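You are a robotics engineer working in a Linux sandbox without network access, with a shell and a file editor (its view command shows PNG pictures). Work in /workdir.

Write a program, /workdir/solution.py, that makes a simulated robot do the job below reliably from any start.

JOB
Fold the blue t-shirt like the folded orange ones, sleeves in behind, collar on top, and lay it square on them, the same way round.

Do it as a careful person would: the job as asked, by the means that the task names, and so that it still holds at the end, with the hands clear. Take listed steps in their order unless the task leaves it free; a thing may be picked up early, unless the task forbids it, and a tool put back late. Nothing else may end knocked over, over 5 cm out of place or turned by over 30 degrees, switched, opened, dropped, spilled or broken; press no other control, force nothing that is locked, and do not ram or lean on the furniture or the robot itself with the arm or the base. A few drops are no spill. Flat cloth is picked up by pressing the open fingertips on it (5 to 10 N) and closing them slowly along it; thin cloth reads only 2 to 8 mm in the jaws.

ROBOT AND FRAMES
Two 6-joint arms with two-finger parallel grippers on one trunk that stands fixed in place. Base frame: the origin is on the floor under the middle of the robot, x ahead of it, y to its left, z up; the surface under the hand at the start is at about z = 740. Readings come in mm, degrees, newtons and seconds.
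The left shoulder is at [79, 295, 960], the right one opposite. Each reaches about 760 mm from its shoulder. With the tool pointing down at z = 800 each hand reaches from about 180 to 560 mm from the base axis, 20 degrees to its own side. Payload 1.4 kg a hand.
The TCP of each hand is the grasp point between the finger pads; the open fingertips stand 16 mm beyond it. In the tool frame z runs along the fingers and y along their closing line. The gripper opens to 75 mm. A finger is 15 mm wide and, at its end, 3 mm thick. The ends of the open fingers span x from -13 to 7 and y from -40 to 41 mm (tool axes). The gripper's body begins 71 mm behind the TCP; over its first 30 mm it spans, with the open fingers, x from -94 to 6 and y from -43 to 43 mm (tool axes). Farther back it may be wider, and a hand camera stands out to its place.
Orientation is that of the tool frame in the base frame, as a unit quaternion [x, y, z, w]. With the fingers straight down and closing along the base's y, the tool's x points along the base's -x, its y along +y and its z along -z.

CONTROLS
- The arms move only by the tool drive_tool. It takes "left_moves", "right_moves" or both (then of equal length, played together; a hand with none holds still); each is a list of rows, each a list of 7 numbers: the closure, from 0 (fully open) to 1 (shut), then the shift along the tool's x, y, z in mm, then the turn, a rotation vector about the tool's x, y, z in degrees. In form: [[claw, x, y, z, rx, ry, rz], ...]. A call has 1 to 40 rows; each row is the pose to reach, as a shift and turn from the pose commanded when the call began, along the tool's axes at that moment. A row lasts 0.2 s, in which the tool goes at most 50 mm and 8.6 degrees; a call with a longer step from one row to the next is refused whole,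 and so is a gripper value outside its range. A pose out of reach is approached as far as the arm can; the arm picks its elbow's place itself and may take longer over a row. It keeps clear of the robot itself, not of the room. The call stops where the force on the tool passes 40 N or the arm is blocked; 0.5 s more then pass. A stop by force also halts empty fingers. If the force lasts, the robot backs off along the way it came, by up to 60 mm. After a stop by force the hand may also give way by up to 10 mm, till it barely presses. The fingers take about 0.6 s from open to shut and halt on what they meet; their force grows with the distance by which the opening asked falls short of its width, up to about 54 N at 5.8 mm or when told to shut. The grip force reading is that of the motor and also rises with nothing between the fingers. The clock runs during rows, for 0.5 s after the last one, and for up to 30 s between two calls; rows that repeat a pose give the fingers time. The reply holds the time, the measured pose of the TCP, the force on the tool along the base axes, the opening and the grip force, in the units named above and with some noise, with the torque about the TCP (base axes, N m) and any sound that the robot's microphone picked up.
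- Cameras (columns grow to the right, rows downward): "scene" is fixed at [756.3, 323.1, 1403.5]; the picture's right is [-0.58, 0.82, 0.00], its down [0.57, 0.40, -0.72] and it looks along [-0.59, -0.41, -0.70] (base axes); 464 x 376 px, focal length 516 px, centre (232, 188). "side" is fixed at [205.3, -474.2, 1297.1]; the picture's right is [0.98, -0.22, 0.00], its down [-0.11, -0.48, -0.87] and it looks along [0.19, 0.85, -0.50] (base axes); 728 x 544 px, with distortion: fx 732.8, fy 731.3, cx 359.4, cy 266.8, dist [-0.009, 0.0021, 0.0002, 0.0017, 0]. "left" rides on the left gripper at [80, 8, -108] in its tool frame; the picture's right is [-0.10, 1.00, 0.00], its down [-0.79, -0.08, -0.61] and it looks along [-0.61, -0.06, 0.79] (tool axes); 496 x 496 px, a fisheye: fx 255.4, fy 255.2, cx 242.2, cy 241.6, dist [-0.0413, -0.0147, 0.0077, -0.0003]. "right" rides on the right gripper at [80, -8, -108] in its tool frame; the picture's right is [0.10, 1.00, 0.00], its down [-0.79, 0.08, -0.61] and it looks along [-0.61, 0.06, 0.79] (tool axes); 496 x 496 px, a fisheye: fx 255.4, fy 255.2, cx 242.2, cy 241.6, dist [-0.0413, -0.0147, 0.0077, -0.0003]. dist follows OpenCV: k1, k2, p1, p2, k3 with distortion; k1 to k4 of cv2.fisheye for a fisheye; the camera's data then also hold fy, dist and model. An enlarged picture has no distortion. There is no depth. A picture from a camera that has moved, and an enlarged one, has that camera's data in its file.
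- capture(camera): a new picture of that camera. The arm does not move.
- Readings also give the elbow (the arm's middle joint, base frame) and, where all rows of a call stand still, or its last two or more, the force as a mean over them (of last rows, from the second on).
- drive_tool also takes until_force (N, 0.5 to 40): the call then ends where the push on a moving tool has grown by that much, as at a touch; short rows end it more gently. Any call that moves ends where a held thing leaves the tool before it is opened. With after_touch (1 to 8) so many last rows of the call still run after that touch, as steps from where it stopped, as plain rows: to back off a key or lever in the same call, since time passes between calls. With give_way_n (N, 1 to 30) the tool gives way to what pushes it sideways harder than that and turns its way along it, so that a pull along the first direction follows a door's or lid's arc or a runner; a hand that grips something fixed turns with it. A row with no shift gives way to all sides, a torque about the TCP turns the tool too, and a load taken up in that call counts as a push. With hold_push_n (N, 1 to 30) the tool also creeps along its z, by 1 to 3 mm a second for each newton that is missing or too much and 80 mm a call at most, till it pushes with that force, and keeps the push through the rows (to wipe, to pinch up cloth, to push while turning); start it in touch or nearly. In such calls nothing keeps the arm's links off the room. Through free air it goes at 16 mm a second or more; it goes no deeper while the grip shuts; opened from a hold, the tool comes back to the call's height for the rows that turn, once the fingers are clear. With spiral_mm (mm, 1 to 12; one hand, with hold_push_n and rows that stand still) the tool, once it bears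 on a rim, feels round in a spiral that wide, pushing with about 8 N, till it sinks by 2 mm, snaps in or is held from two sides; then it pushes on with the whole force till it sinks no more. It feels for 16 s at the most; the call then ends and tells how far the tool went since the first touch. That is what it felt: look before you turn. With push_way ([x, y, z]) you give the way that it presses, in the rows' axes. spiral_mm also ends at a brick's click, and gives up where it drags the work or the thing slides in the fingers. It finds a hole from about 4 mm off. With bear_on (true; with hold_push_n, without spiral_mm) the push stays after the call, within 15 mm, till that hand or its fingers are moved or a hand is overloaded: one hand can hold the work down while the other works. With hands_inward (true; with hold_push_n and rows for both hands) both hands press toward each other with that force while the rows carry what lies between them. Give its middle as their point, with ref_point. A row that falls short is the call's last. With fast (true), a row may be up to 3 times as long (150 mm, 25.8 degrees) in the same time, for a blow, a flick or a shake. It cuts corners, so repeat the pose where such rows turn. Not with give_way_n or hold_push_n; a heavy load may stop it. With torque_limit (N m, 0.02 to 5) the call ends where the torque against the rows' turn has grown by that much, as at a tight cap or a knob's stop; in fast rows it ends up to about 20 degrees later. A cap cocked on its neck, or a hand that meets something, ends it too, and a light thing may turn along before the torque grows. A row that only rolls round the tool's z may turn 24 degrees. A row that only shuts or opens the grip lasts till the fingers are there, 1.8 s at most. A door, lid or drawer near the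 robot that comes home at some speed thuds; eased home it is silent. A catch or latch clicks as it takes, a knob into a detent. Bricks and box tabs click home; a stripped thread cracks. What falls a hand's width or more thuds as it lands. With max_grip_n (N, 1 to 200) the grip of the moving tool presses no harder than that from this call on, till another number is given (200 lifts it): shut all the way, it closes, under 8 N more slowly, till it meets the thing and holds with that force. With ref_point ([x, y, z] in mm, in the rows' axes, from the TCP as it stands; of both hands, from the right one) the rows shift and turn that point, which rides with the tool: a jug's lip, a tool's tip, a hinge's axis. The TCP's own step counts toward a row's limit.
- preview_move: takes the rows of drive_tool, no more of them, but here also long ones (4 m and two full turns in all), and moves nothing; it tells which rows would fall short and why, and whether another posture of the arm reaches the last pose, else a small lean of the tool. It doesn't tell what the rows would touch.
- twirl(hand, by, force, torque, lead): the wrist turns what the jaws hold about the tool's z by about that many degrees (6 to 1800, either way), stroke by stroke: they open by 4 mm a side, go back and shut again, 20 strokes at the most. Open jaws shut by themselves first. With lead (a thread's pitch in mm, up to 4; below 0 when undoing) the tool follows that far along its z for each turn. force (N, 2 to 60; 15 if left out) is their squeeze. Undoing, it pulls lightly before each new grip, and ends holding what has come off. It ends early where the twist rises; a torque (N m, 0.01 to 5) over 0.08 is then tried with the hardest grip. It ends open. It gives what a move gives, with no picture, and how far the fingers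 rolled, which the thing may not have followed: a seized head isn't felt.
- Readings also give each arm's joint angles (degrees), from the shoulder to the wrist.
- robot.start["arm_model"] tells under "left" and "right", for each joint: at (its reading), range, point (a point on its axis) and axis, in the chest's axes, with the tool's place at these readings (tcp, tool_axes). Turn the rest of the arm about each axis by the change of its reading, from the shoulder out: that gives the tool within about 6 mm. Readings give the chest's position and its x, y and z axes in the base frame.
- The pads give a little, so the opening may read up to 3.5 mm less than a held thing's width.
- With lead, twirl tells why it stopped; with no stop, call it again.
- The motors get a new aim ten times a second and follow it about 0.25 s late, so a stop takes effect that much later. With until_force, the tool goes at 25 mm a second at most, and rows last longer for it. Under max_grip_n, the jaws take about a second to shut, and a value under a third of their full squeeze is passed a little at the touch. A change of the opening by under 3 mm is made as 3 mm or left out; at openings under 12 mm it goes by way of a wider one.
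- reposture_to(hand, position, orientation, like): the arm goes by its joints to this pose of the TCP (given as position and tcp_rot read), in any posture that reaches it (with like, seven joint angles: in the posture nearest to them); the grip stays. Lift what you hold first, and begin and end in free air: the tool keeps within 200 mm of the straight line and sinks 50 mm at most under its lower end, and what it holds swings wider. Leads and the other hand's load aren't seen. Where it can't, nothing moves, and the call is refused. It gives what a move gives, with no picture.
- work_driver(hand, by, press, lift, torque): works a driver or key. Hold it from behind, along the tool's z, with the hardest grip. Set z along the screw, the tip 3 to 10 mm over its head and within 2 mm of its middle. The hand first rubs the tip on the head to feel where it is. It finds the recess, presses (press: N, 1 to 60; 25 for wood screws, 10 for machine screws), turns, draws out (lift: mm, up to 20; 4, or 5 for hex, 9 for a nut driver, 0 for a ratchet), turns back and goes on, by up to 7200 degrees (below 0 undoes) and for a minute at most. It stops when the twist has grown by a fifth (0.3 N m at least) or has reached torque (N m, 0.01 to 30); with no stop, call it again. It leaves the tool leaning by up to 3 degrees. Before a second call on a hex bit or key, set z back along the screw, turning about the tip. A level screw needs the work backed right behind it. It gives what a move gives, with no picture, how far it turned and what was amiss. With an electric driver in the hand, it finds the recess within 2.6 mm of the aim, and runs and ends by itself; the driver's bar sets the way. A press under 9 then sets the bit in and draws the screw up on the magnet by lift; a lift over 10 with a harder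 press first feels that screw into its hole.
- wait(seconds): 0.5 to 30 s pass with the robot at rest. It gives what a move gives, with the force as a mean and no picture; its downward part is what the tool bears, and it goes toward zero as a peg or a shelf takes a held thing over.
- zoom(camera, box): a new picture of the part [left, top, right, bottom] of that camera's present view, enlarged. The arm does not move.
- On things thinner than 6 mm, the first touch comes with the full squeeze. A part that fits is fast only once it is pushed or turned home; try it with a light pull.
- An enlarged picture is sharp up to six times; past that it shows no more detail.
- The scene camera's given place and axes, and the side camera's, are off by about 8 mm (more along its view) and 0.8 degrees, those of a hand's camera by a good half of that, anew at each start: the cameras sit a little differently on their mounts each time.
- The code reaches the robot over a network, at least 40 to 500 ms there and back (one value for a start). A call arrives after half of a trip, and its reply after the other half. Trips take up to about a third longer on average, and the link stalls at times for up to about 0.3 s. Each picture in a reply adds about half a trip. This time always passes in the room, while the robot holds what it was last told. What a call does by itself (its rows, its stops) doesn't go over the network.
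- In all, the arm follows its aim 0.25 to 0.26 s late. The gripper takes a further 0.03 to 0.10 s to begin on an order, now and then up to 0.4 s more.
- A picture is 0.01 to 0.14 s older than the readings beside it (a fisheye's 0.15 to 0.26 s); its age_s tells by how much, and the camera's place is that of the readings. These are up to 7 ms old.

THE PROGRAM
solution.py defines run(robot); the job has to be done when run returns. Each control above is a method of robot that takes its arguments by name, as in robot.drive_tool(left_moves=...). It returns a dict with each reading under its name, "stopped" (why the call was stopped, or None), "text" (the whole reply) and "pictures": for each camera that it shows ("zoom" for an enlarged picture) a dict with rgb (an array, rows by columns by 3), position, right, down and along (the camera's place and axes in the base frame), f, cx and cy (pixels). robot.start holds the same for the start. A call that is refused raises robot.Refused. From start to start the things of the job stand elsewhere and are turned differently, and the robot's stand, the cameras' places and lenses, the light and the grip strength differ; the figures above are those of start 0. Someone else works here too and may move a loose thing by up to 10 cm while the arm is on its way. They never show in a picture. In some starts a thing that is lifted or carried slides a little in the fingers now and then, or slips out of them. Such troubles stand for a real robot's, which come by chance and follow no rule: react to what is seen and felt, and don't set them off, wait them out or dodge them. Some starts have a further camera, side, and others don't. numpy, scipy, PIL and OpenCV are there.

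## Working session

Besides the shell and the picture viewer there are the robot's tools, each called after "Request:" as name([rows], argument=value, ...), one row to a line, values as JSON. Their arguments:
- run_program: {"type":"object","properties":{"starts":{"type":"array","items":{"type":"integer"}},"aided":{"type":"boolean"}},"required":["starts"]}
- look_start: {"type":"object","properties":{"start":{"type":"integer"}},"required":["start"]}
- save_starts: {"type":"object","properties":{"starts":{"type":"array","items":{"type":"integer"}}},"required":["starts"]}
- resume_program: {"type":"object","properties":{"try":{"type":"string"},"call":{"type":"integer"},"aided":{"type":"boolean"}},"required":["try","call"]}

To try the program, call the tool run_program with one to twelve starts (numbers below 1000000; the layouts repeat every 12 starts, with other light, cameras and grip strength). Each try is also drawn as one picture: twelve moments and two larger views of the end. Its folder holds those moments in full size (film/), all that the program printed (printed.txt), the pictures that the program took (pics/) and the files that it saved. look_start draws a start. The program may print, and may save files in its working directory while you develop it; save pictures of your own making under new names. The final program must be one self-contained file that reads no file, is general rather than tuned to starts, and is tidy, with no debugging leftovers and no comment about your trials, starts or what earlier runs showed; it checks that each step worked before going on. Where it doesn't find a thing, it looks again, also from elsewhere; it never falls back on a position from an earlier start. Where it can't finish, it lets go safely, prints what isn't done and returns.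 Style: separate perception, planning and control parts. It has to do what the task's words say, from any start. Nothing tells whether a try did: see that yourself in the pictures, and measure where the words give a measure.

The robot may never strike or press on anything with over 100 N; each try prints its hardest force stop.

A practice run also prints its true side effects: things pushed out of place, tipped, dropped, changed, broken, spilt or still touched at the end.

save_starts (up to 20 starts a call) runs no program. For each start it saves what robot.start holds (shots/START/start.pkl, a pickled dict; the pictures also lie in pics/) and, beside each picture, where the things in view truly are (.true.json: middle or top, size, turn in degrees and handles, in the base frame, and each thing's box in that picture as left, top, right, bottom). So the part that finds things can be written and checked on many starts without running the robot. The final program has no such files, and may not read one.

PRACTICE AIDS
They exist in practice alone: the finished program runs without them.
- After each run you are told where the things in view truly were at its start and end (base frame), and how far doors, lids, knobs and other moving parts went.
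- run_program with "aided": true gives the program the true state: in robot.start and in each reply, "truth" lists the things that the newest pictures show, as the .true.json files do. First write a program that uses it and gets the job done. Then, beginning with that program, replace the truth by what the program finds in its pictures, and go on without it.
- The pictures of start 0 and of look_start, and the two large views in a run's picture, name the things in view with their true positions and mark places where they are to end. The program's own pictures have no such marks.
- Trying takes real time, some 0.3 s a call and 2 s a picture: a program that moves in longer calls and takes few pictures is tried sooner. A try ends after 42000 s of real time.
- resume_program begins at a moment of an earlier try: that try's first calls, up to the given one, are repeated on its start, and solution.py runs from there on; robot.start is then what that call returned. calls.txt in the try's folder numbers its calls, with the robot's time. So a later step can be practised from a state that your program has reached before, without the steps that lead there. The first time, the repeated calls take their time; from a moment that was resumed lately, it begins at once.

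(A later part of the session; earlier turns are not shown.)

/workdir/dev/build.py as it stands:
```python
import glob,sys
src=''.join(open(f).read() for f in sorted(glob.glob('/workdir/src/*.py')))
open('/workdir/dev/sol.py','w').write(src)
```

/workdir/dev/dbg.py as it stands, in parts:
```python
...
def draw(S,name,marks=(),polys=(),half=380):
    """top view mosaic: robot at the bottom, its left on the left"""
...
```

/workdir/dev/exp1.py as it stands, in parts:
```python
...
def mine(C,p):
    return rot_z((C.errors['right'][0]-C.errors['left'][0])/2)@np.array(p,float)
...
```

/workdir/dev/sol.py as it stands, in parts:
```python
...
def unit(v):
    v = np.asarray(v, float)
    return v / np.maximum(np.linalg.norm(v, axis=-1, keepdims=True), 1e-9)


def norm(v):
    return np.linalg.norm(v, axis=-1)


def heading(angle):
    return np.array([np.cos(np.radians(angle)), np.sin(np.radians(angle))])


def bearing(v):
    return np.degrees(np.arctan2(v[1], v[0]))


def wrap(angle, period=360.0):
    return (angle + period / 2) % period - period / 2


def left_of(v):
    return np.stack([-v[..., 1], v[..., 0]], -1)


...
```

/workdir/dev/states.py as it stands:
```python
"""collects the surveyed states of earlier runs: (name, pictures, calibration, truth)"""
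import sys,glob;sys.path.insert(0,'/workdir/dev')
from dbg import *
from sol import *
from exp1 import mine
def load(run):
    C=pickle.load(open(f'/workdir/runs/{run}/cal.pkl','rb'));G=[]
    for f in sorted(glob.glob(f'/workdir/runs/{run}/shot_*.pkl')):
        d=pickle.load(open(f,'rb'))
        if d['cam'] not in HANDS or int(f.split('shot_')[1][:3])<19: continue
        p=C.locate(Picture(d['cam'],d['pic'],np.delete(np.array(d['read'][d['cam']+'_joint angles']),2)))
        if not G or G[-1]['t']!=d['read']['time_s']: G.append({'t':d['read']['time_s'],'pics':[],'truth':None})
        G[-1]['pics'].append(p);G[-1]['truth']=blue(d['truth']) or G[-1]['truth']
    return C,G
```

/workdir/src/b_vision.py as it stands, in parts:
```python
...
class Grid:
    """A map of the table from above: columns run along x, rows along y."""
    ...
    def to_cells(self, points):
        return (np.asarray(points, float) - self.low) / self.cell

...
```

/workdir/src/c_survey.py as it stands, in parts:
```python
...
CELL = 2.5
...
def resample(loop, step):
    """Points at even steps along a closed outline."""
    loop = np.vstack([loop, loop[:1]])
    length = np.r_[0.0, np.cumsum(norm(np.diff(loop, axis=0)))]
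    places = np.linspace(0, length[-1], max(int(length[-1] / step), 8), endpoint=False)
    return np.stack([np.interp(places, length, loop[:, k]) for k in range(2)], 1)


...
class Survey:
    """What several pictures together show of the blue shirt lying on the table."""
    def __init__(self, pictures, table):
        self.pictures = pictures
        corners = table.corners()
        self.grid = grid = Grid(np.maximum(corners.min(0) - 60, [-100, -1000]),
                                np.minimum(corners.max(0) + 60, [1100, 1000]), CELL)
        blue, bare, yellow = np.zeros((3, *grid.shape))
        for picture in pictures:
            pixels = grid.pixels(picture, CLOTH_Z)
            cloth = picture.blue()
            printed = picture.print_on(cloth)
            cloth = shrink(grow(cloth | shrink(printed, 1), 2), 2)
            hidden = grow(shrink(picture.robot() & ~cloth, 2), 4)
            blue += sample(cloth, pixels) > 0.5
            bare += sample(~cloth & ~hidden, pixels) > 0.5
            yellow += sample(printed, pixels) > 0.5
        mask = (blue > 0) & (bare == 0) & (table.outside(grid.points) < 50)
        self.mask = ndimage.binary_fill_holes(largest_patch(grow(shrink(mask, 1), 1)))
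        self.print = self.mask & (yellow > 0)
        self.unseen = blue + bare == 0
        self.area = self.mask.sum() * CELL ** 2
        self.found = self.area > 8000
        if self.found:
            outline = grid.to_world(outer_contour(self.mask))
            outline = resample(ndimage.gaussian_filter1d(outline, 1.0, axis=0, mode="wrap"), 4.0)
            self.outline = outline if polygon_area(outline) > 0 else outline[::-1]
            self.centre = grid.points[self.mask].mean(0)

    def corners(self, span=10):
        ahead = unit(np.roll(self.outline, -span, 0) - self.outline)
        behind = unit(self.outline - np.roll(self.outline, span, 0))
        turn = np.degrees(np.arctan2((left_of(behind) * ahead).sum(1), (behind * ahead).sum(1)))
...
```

View /tmp/a.png

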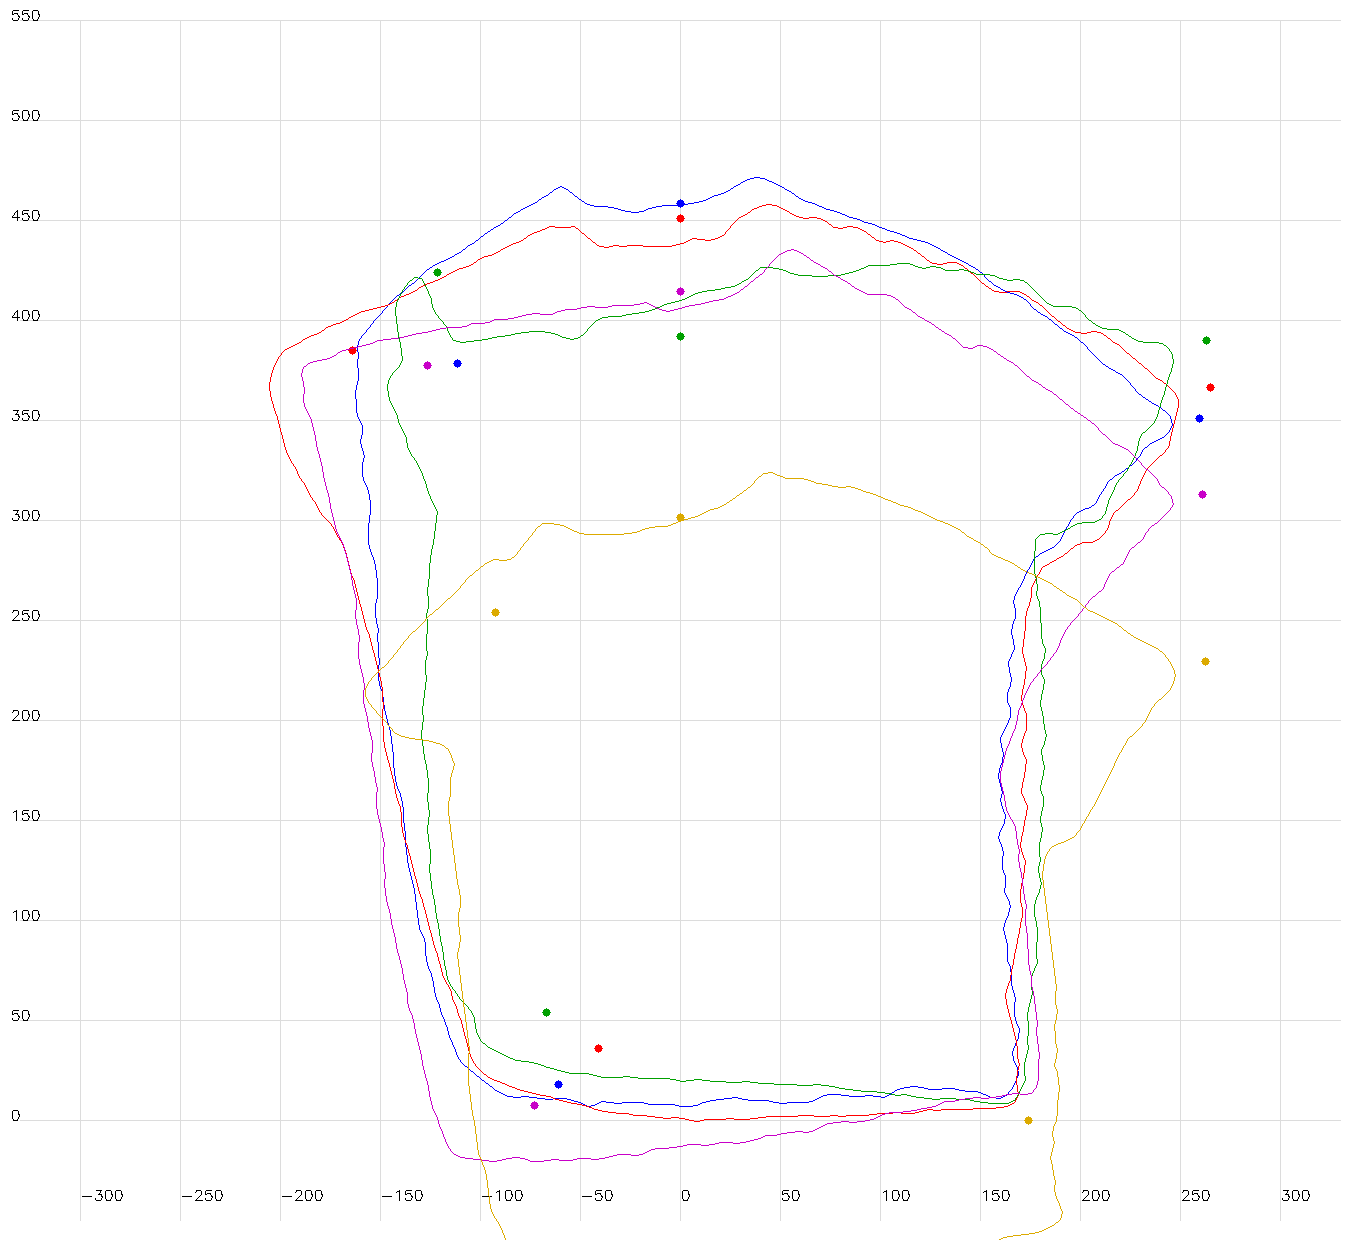

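```bash
cd /workdir; cat > src/c_tshirt.py <<'E'


# The shirt spread out, in its own axes: u runs across it, v from the hem to the collar.
HEM_CORNER, ARMPIT, CUFF, SLEEVE_TIP = (171.0, 0.0), (171.0, 278.0), (207.0, 288.0), (257.0, 363.0)
SHOULDER, COLLAR_SIDE, NAPE, PRINT = (163.0, 424.0), (52.0, 467.0), (30.0, 455.0), (0.0, 305.0)
HALF_SHIRT = np.array([HEM_CORNER, ARMPIT, CUFF, SLEEVE_TIP, SHOULDER, COLLAR_SIDE, NAPE])
SHIRT = np.vstack([HALF_SHIRT, HALF_SHIRT[::-1] * [-1, 1]])
SHIRT_MIDDLE = np.array([0.0, 240.0])


def filled(grid, *polygons):
    image = np.zeros(grid.shape, np.uint8)
    for polygon in polygons:
        cv2.fillPoly(image, [np.round(grid.to_cells(polygon) * 16).astype(np.int32)], 1, shift=4)
    return image > 0


class Shape:
    """A patch on a grid that tells how far any point lies outside it; negative inside."""

    def __init__(self, grid, mask):
        self.grid = grid
        self.distance = grid.cell * np.where(mask, 0.5 - ndimage.distance_transform_edt(mask),
                                             ndimage.distance_transform_edt(~mask) - 0.5)

    def outside(self, points):
        cells = self.grid.to_cells(np.reshape(points, (-1, 2)))
        found = ndimage.map_coordinates(self.distance, cells.T[::-1], order=1, mode="nearest")
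        return found.reshape(np.shape(points)[:-1])


@dataclass
class Lie:
    """The shirt doubled along one crease, which may also pass outside it.

    The crease runs through `origin` on the table, with the cloth on its side `angle`. In the shirt's
    own axes it lies `offset` from the middle in the direction `cut`.
    """
    origin: np.ndarray
    angle: float
    cut: float
    offset: float
    misfit: float = np.inf

    def beyond(self, own):
        return (np.asarray(own, float) - SHIRT_MIDDLE) @ heading(self.cut) - self.offset

    def on_table(self, own):
        along = (np.asarray(own, float) - SHIRT_MIDDLE) @ left_of(heading(self.cut))
        inward = heading(self.angle)
        return self.origin + abs(self.beyond(own))[..., None] * inward - along[..., None] * left_of(inward)

    def layers(self, points):
        """The two places of the spread shirt that would lie at each point, and its depth from the crease."""
        inward, cut = heading(self.angle), heading(self.cut)
        depth, along = (points - self.origin) @ inward, (self.origin - points) @ left_of(inward)
        foot = SHIRT_MIDDLE + self.offset * cut + along[..., None] * left_of(cut)
        return foot - depth[..., None] * cut, foot + depth[..., None] * cut, depth


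class ShirtFinder:
    """Finds the lie of the shirt that best explains the outline of the cloth."""

    def __init__(self):
        grid = Grid((-600, -400), (600, 900), CELL)
        self.shape = Shape(grid, filled(grid, SHIRT))
        self.rim = resample(SHIRT, 25.0)
        self.patch = Grid((-330, 0), (330, 560), 14.0)
        self.library, masks = [], []
        for cut in range(0, 180, 6):
            reach = (SHIRT - SHIRT_MIDDLE) @ heading(cut)
            for offset in np.linspace(reach.min(), reach.max(), 31):
                flip = offset < 0
                lie = Lie(np.zeros(2), 90.0, 360.0 - cut if flip else cut, abs(offset))
                lie.origin = np.array([-self.patch.points[self._covered(lie, self.patch.points)][:, 0].mean(), 0.0])
                self.library.append(lie)
                masks.append(self._covered(lie, self.patch.points).ravel())
        self.masks = np.array(masks, np.float32)

    def _covered(self, lie, points):
        return self.outside(lie, points) < 0

    def outside(self, lie, points):
        first, second, depth = lie.layers(points)
        return np.maximum(np.minimum(self.shape.outside(first), self.shape.outside(second)), -depth)

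    def fit(self, survey):
        """Lies that explain the survey, the best one first."""
        guesses = []
        hull = cv2.approxPolyDP(cv2.convexHull(survey.outline.astype(np.float32)), 10.0, True)[:, 0].astype(float)
        for first, second in zip(hull, np.roll(hull, -1, 0)):
            if norm(second - first) < 130:
                continue
            along = unit(second - first) * np.sign(left_of(second - first) @ (survey.centre - first))
            foot = first + along * (along @ (survey.centre - first))
            seen = survey.shape.outside(foot + self.patch.points @ np.array([along, left_of(along)])).ravel() < 0
            shared = self.masks @ seen.astype(np.float32)
            overlap = shared / (self.masks.sum(1) + seen.sum() - shared)
            for _ in range(4):
                best = self.library[np.argmax(overlap)]
                guesses.append((overlap.max(), Lie(foot + best.origin[0] * along, bearing(along) + 90,
                                                   best.cut, best.offset)))
                overlap[[abs(wrap(lie.cut - best.cut)) < 20 or max(lie.offset, best.offset) < 40
                         and abs(wrap(lie.cut + best.cut)) < 20 for lie in self.library]] = 0
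        guesses.sort(key=lambda guess: -guess[0])
        return sorted((self._refined(lie, survey) for _, lie in guesses[:10]), key=lambda lie: lie.misfit)

    def _refined(self, lie, survey):
        outline = survey.outline[::4]

        def residuals(x):
            lie = Lie(x[:2], *x[2:])
            misses = [self.outside(lie, outline), np.maximum(survey.shape.outside(lie.on_table(self.rim)), 0)]
            if survey.print_area > 1000:
                misses.append(np.full(6, max(norm(lie.on_table(PRINT) - survey.print_centre) - 25.0, 0.0)))
            return np.concatenate(misses)

        found = least_squares(residuals, np.r_[lie.origin, lie.angle, lie.cut, lie.offset], loss="cauchy",
                              f_scale=8.0, x_scale=[4, 4, 1, 1, 4], max_nfev=25)
        return Lie(found.x[:2], *found.x[2:], np.sqrt(2 * found.cost / len(outline)))
E
python3 - <<'E'
p='/workdir/src/c_survey.py';s=open(p).read()
s=s.replace("""            self.centre = grid.points[self.mask].mean(0)
""","""            self.centre = grid.points[self.mask].mean(0)
            self.shape = Shape(grid, self.mask)
        self.print_area = self.print.sum() * CELL ** 2
        self.print_centre = grid.points[self.print].mean(0) if self.print_area else None
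""")
open(p,'w').write(s)
E
python3 dev/build.py; cat > dev/mkstates.py <<'E'
from states import *
out=[]
for r in sorted(glob.glob('/workdir/runs/006_*')+glob.glob('/workdir/runs/009_*')):
    r=r.split('/')[-1];C,G=load(r);last=None
    for k,g in enumerate(G):
        b=g['truth']
        if not b or b['top_z']>850 or b['lies_open']<.23: continue
        own=np.array([mine(C,p)[:2] for p in b['own_corners']+[b['neck']]])
        if last is not None and abs(own-last).max()<15: continue
        last=own;S=Survey(g['pics'][:2],C.table);S.pictures=g['pics'];im=draw(S,None,half=330)
        S.pictures=None;S.grid.points=None;S.unseen=S.print=None;S.shape.distance=S.shape.distance.astype(np.float32)
        out.append((f'{r[:3]}s{r[9:]}.{k}',S,own,b['lies_open'],im))
pickle.dump(out,open('/workdir/dev/states.pkl','wb'));print(len(out))
E
cat > dev/fit1.py <<'E'
from states import *
import time
D=pickle.load(open('/workdir/dev/states.pkl','rb'));t=time.time();F=ShirtFinder();print('lib',time.time()-t);ims=[]
for name,S,own,op,im in D:
    t=time.time();L=F.fit(S);l=L[0];t=time.time()-t
    P=l.on_table(np.array([HEM_CORNER,np.multiply(HEM_CORNER,[-1,1]),np.multiply(SLEEVE_TIP,[-1,1]),SLEEVE_TIP,(0,456)]))
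    e=min(norm(P-own),norm(P[[1,0,3,2,4]]-own),key=lambda e:np.minimum(e,100).sum())
    T=lambda P:(439-((P-S.centre+330)/1.5)[...,::-1]).astype(np.int32)
    im=im.copy();cv2.polylines(im,[T(l.on_table(resample(SHIRT,8.)))],True,(0,0,255),2)
    for p,n in zip(own,'HHSSN'): cv2.circle(im,tuple(T(p).tolist()),5,(0,255,255),-1);cv2.putText(im,n,tuple((T(p)+4).tolist()),0,.7,(0,255,255),2)
    cv2.putText(im,f'{name} {l.misfit:.1f} e{int(np.median(e))}',(4,24),0,.8,(0,0,0),2);ims.append(cv2.resize(im,(230,230),interpolation=cv2.INTER_AREA))
    print(name,op,f'{l.misfit:.1f}',e.astype(int),f'{t:.1f}s',end=' | ')
while len(ims)%8: ims.append(ims[0]*0)
cv2.imwrite('/tmp/a.png',np.vstack([np.hstack(ims[i:i+8]) for i in range(0,len(ims),8)]))
E
cd dev; python3 mkstates.py && python3 fit1.py
```

```text
66
lib 0.4589197635650635
006s0.3 0.35 16.6 [ 38 326 402 498  38] 0.1s | 006s1.3 0.44 12.5 [33 95 65 43 42] 0.1s | 006s10.1 0.42 13.5 [ 29 122  10  87  26] 0.1s | 006s10.2 0.4 15.1 [405 340  33 307 177] 0.1s | 006s10.3 0.38 15.1 [396 356  52 280 151] 0.1s | 006s11.2 0.4 15.5 [111 130 189 220 177] 0.1s | 006s11.3 0.42 14.5 [231  71  10 201  61] 0.1s | 006s12.2 0.38 14.8 [ 25 166  42  17  32] 0.2s | 006s12.3 0.73 6.3 [20 17 49  5 15] 0.1s | 006s13.1 0.48 11.3 [15 82 16 21  7] 0.1s | 006s13.2 0.38 13.9 [ 26 103 298  37 228] 0.1s | 006s13.3 0.47 12.2 [ 45  85 247  25 136] 0.1s | 006s14.1 0.24 17.3 [408 370 162  48  84] 0.1s | 006s14.2 0.32 15.5 [ 41 490 332 217 227] 0.1s | 006s14.3 0.38 14.7 [267 297  91  38  82] 0.1s | 006s2.2 0.37 14.4 [ 88 270  51  28  92] 0.1s | 006s2.3 0.68 8.5 [ 5 31 73 15 41] 0.1s | 006s3.1 0.37 14.9 [244 193  48  73 180] 0.1s | 006s3.2 0.42 13.8 [206 270 186  27 166] 0.1s | 006s3.3 0.55 10.5 [40 17 16 50 53] 0.1s | 006s6.1 0.46 12.5 [67 35 34 23 45] 0.1s |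 006s6.2 0.42 12.1 [16 29 39 24 33] 0.1s | 006s7.3 0.29 18.0 [276 176  93 236 182] 0.1s | 006s9.1 0.4 14.2 [309 224 132  29 144] 0.1s | 006s9.2 0.75 4.3 [ 5  4 23 10 13] 0.1s | 009s0.1 0.37 15.8 [351 391 262 388 235] 0.1s | 009s0.2 0.4 13.2 [ 87 193  86  40  88] 0.1s | 009s0.3 0.7 6.2 [ 24  31  21  32 147] 0.1s | 009s0.4 0.64 11.3 [302 114 471 285 203] 0.1s | 009s0.5 0.44 11.2 [124  23  33  17  13] 0.1s | 009s1.1 0.45 12.1 [ 20 111  27  16  22] 0.1s | 009s1.2 0.81 7.8 [54 23 11 43  5] 0.2s | 009s1.3 0.53 7.0 [146   5   4  15  11] 0.1s | 009s10.1 0.39 14.6 [ 71  77  76 100  27] 0.1s | 009s10.2 0.55 10.6 [133  38 125 136  60] 0.1s | 009s11.1 0.38 16.1 [253 177 142  30 218] 0.1s | 009s11.2 0.45 12.7 [226  24  19 163  61] 0.1s | 009s11.3 0.75 10.5 [497  47 465 119 129] 0.1s | 009s11.4 0.58 10.4 [ 12  94 185  13  58] 0.2s | 009s11.5 0.86 6.6 [14  3 10 26  0] 0.1s | 009s12.1 0.38 14.2 [ 26 207  13  34  80] 0.1s | 009s12.2 0.57 11.7 [ 69  59 284  79 140] 0.1s | 009s12.3 0.46 12.5 [396  43 362 208 147] 0.1s | 009s12.4 0.82 9.2 [28 40 12 33  4] 0.1s | 009s12.5 0.6 10.4 [112   5  12 103  16] 0.1s | 009s13.1 0.48 11.0 [13 92 14 17 10] 0.1s | 009s13.2 0.68 10.8 [384  95 425 209 278] 0.2s | 009s13.3 0.56 8.7 [69 80 26 21 12] 0.1s | 009s14.1 0.33 17.3 [353 414 120 384 258] 0.1s | 009s2.1 0.35 16.2 [328 437  89 405 278] 0.1s | 009s2.2 0.3 14.3 [175  38 358   4 320] 0.1s | 009s2.3 0.46 12.0 [155  19  16  61  27] 0.1s | 009s2.4 0.72 10.8 [121  92  40  15  11] 0.1s | 009s3.1 0.44 14.1 [ 4 73 39 47 25] 0.1s | 009s3.2 0.59 10.1 [337 125 336  84 225] 0.2s | 009s3.3 0.82 5.8 [ 8  4 54 22 11] 0.1s | 009s3.4 0.67 11.5 [475  49 343 129  94] 0.1s | 009s3.5 0.5 11.4 [ 15  78  95 137  86] 0.1s | 009s6.1 0.45 11.9 [137  70  19  30  20] 0.1s | 009s7.1 0.32 16.9 [439 379 172 385 141] 0.1s | 009s7.2 0.27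 16.2 [332 193 183 341 195] 0.1s | 009s7.3 0.4 15.2 [196  35  47  27 107] 0.1s | 009s7.4 0.68 10.4 [309 104 332 274 193] 0.1s | 009s7.5 0.53 9.0 [112  44   4  24  18] 0.1s | 009s9.1 0.26 17.6 [498 330 155  62  58] 0.1s | 009s9.2 0.54 12.2 [ 52 108 207 106  86] 0.1s | 
```

View /tmp/a.png

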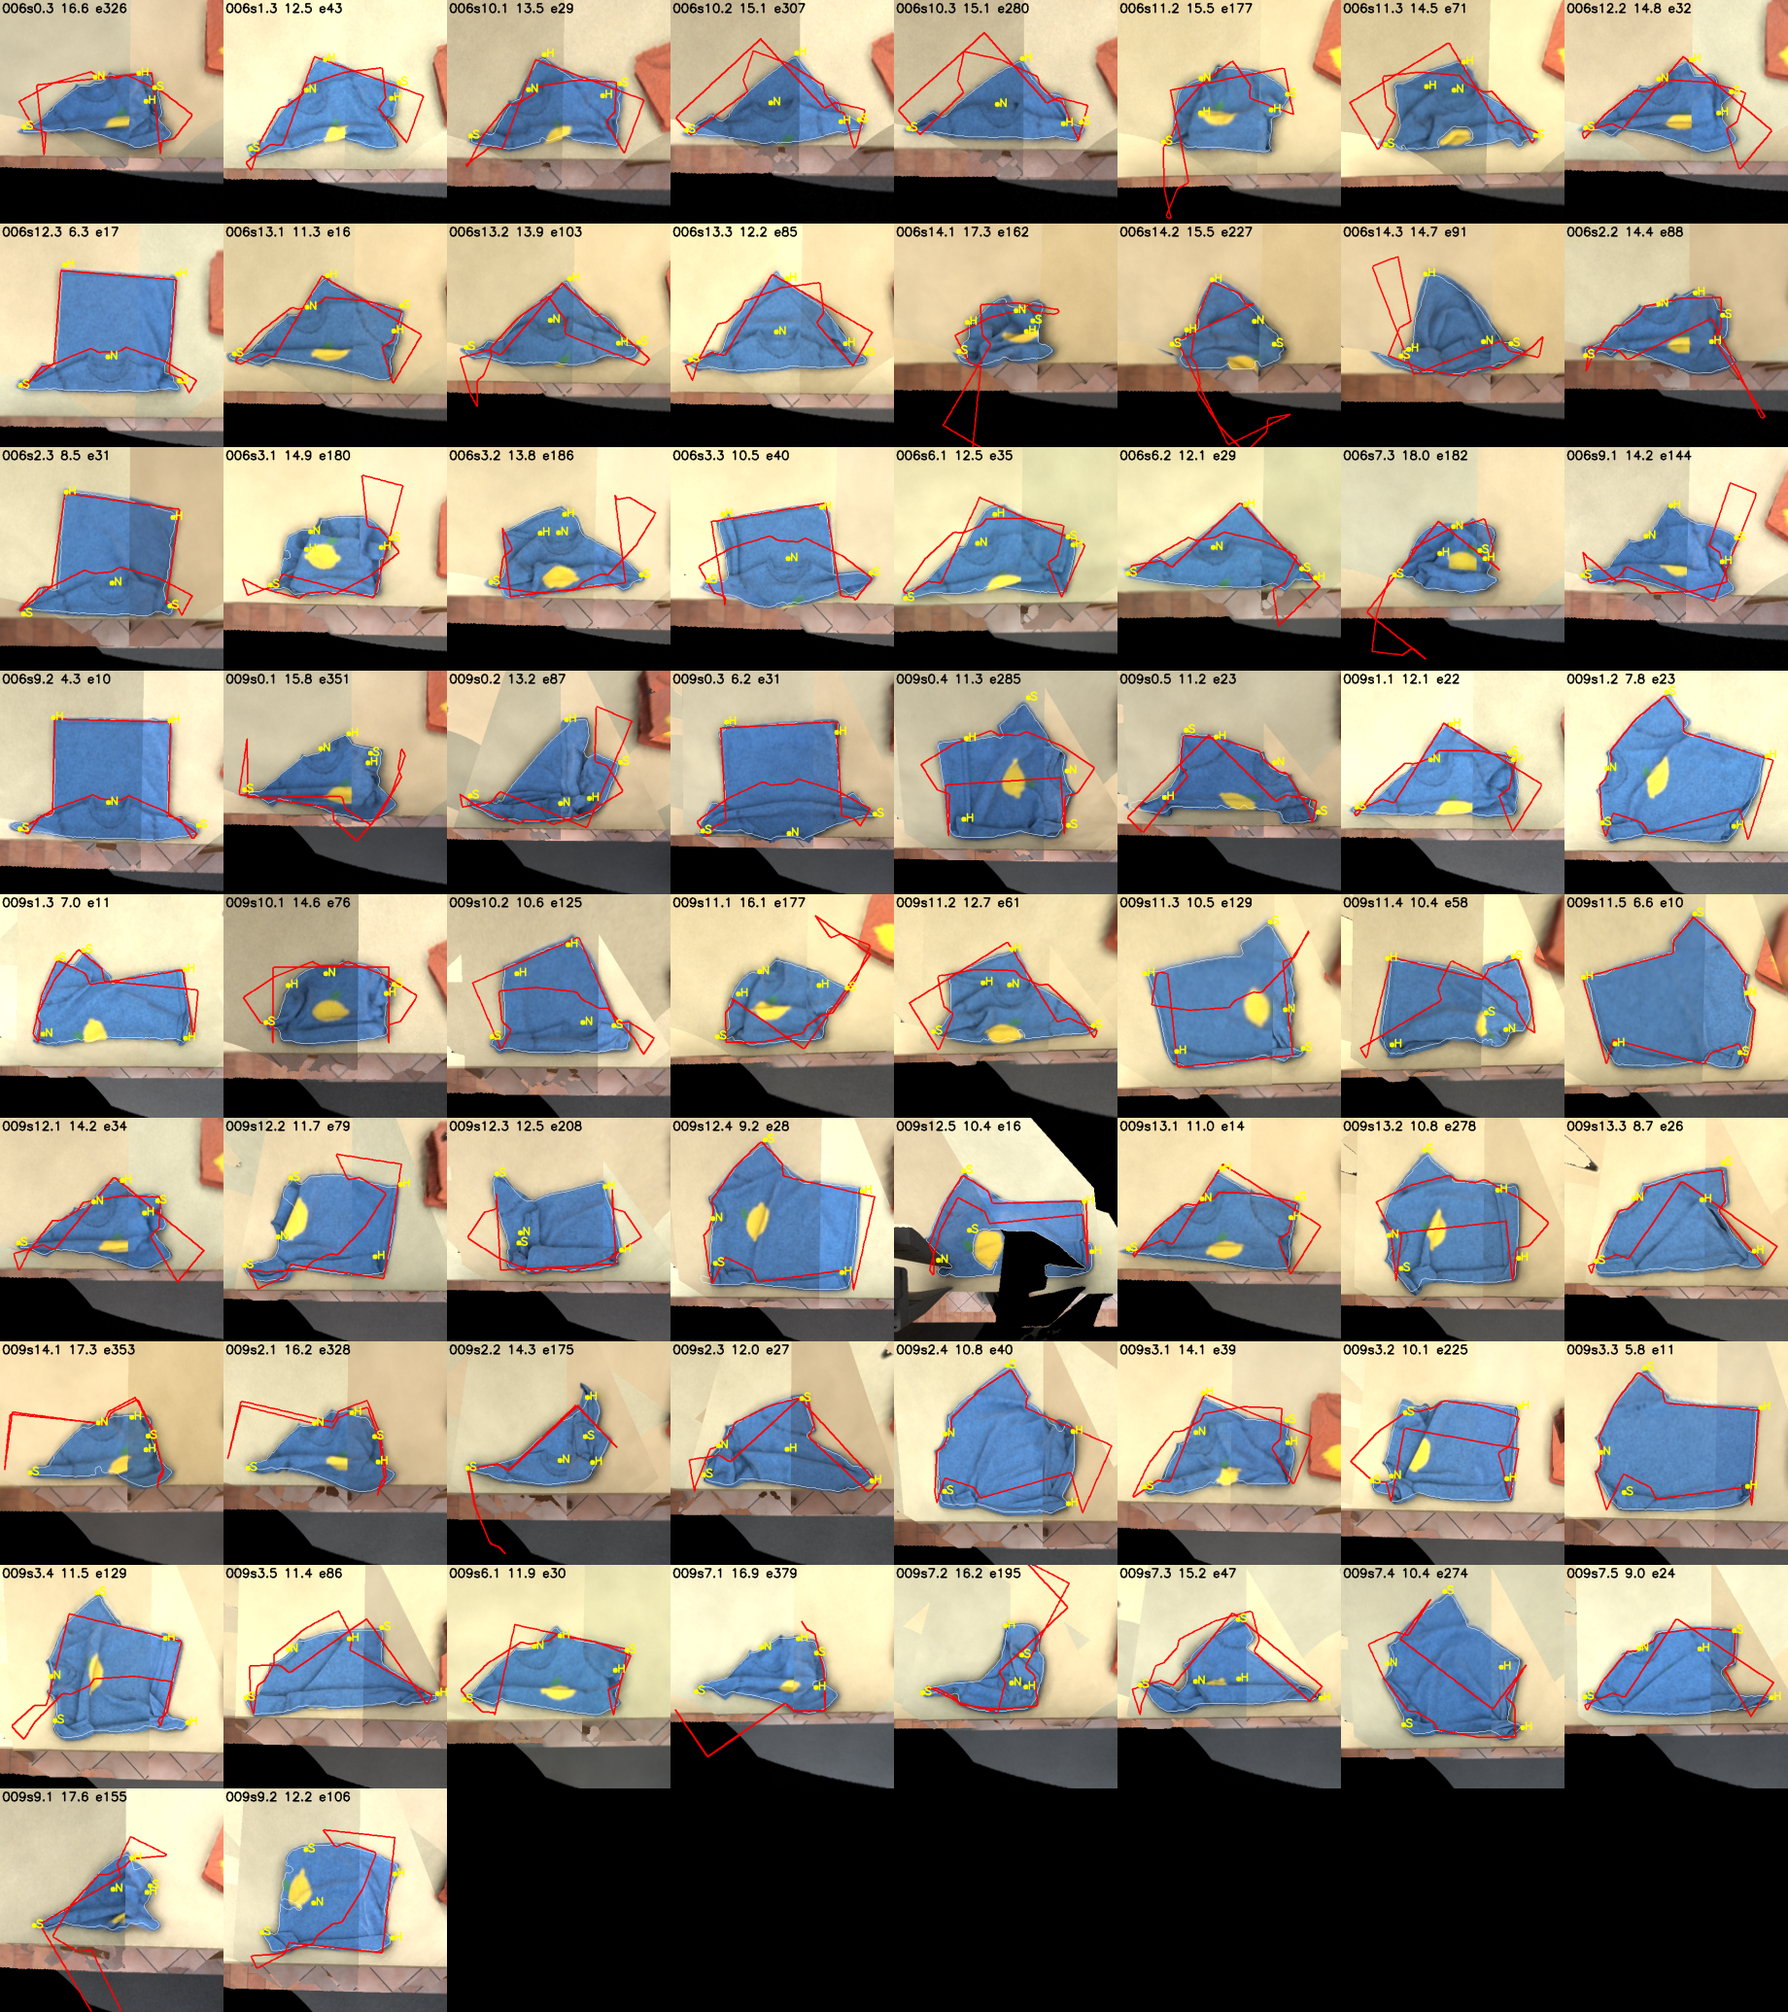

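```bash
cd /workdir && ls -la . src dev && wc -l src/*.py dev/*.py
```

```text
.:
total 40
drwxr-xr-x  8 agent agent 4096 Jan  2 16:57 .
drwxr-xr-x 22 root  root  4096 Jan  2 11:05 ..
drwxr-xr-x  3 agent agent 4096 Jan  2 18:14 dev
drwxr-xr-x  2 agent agent 4096 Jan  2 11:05 pics
drwxr-xr-x 50 agent agent 4096 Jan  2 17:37 runs
drwxr-xr-x 22 agent agent 4096 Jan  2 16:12 shots
-rw-r--r--  1 agent agent   66 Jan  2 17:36 solution.py
drwxr-xr-x  2 agent agent 4096 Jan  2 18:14 src
drwxr-xr-x  3 agent agent 4096 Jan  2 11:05 start0

dev:
total 114456
drwxr-xr-x 3 agent agent      4096 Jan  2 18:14 .
drwxr-xr-x 8 agent agent      4096 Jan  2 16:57 ..
drwxr-xr-x 2 agent agent      4096 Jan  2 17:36 __pycache__
-rw-r--r-- 1 agent agent       135 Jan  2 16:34 build.py
-rw-r--r-- 1 agent agent      3572 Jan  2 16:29 cal0.py
-rw-r--r-- 1 agent agent      2053 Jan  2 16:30 cal1.py
-rw-r--r-- 1 agent agent      3032 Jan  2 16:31 cal2.py
-rw-r--r-- 1 agent agent      1089 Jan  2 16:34 cal3.py
-rw-r--r-- 1 agent agent       900 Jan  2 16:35 cal4.py
-rw-r--r-- 1 agent agent     63176 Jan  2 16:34 cal_0.pkl
-rw-r--r-- 1 agent agent     72136 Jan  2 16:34 cal_1.pkl
-rw-r--r-- 1 agent agent     70769 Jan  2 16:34 cal_2.pkl
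-rw-r--r-- 1 agent agent     73201 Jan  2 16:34 cal_3.pkl
-rw-r--r-- 1 agent agent     64568 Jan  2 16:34 cal_4.pkl
-rw-r--r-- 1 agent agent     68105 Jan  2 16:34 cal_5.pkl
-rw-r--r-- 1 agent agent     79457 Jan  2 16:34 cal_6.pkl
-rw-r--r-- 1 agent agent     67001 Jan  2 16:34 cal_7.pkl
-rw-r--r-- 1 agent agent   2208283 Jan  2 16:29 cal_edges.pkl
-rw-r--r-- 1 agent agent      1664 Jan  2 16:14 chk0.py
-rw-r--r-- 1 agent agent      3273 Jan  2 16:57 dbg.py
-rw-r--r-- 1 agent agent      1315 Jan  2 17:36 dry3.py
-rw-r--r-- 1 agent agent      3179 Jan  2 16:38 exp1.py
-rw-r--r-- 1 agent agent      4546 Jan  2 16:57 exp2.py
-rw-r--r-- 1 agent agent      5555 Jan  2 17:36 exp3.py
-rw-r--r-- 1 agent agent      1682 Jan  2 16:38 fake.py
-rw-r--r-- 1 agent agent      1098 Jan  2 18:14 fit1.py
-rw-r--r-- 1 agent agent      4387 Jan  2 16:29 lib0.py
-rw-r--r-- 1 agent agent       767 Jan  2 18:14 mkstates.py
-rw-r--r-- 1 agent agent       808 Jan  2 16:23 mont.py
-rw-r--r-- 1 agent agent      3416 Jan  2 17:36 prim.py
-rw-r--r-- 1 agent agent       582 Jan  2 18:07 rows.py
-rw-r--r-- 1 agent agent       866 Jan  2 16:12 sheet.py
-rw-r--r-- 1 agent agent   3161252 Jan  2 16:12 sheet_left.png
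-rw-r--r-- 1 agent agent   3119562 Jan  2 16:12 sheet_right.png
-rw-r--r-- 1 agent agent   3098291 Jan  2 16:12 sheet_scene.png
-rw-r--r-- 1 agent agent   2732915 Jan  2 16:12 sheet_side.png
-rw-r--r-- 1 agent agent     36286 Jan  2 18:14 sol.py
-rw-r--r-- 1 agent agent 102146217 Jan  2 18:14 states.pkl
-rw-r--r-- 1 agent agent       774 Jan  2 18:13 states.py

src:
total 52
drwxr-xr-x 2 agent agent  4096 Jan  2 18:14 .
drwxr-xr-x 8 agent agent  4096 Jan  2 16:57 ..
-rw-r--r-- 1 agent agent  5771 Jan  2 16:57 a_base.py
-rw-r--r-- 1 agent agent 11504 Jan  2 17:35 b_vision.py
-rw-r--r-- 1 agent agent  3069 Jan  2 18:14 c_survey.py
-rw-r--r-- 1 agent agent  5827 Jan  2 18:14 c_tshirt.py
-rw-r--r-- 1 agent agent  2288 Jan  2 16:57 d_plan.py
-rw-r--r-- 1 agent agent  7827 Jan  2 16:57 e_control.py
   163 src/a_base.py
   255 src/b_vision.py
    69 src/c_survey.py
   120 src/c_tshirt.py
    60 src/d_plan.py
   171 src/e_control.py
     3 dev/build.py
    62 dev/cal0.py
    40 dev/cal1.py
    51 dev/cal2.py
    18 dev/cal3.py
    14 dev/cal4.py
    35 dev/chk0.py
    51 dev/dbg.py
    23 dev/dry3.py
    56 dev/exp1.py
    81 dev/exp2.py
    82 dev/exp3.py
    29 dev/fake.py
    14 dev/fit1.py
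    82 dev/lib0.py
    13 dev/mkstates.py
    11 dev/mont.py
    62 dev/prim.py
    10 dev/rows.py
    19 dev/sheet.py
   838 dev/sol.py
    14 dev/states.py
  2446 total
```

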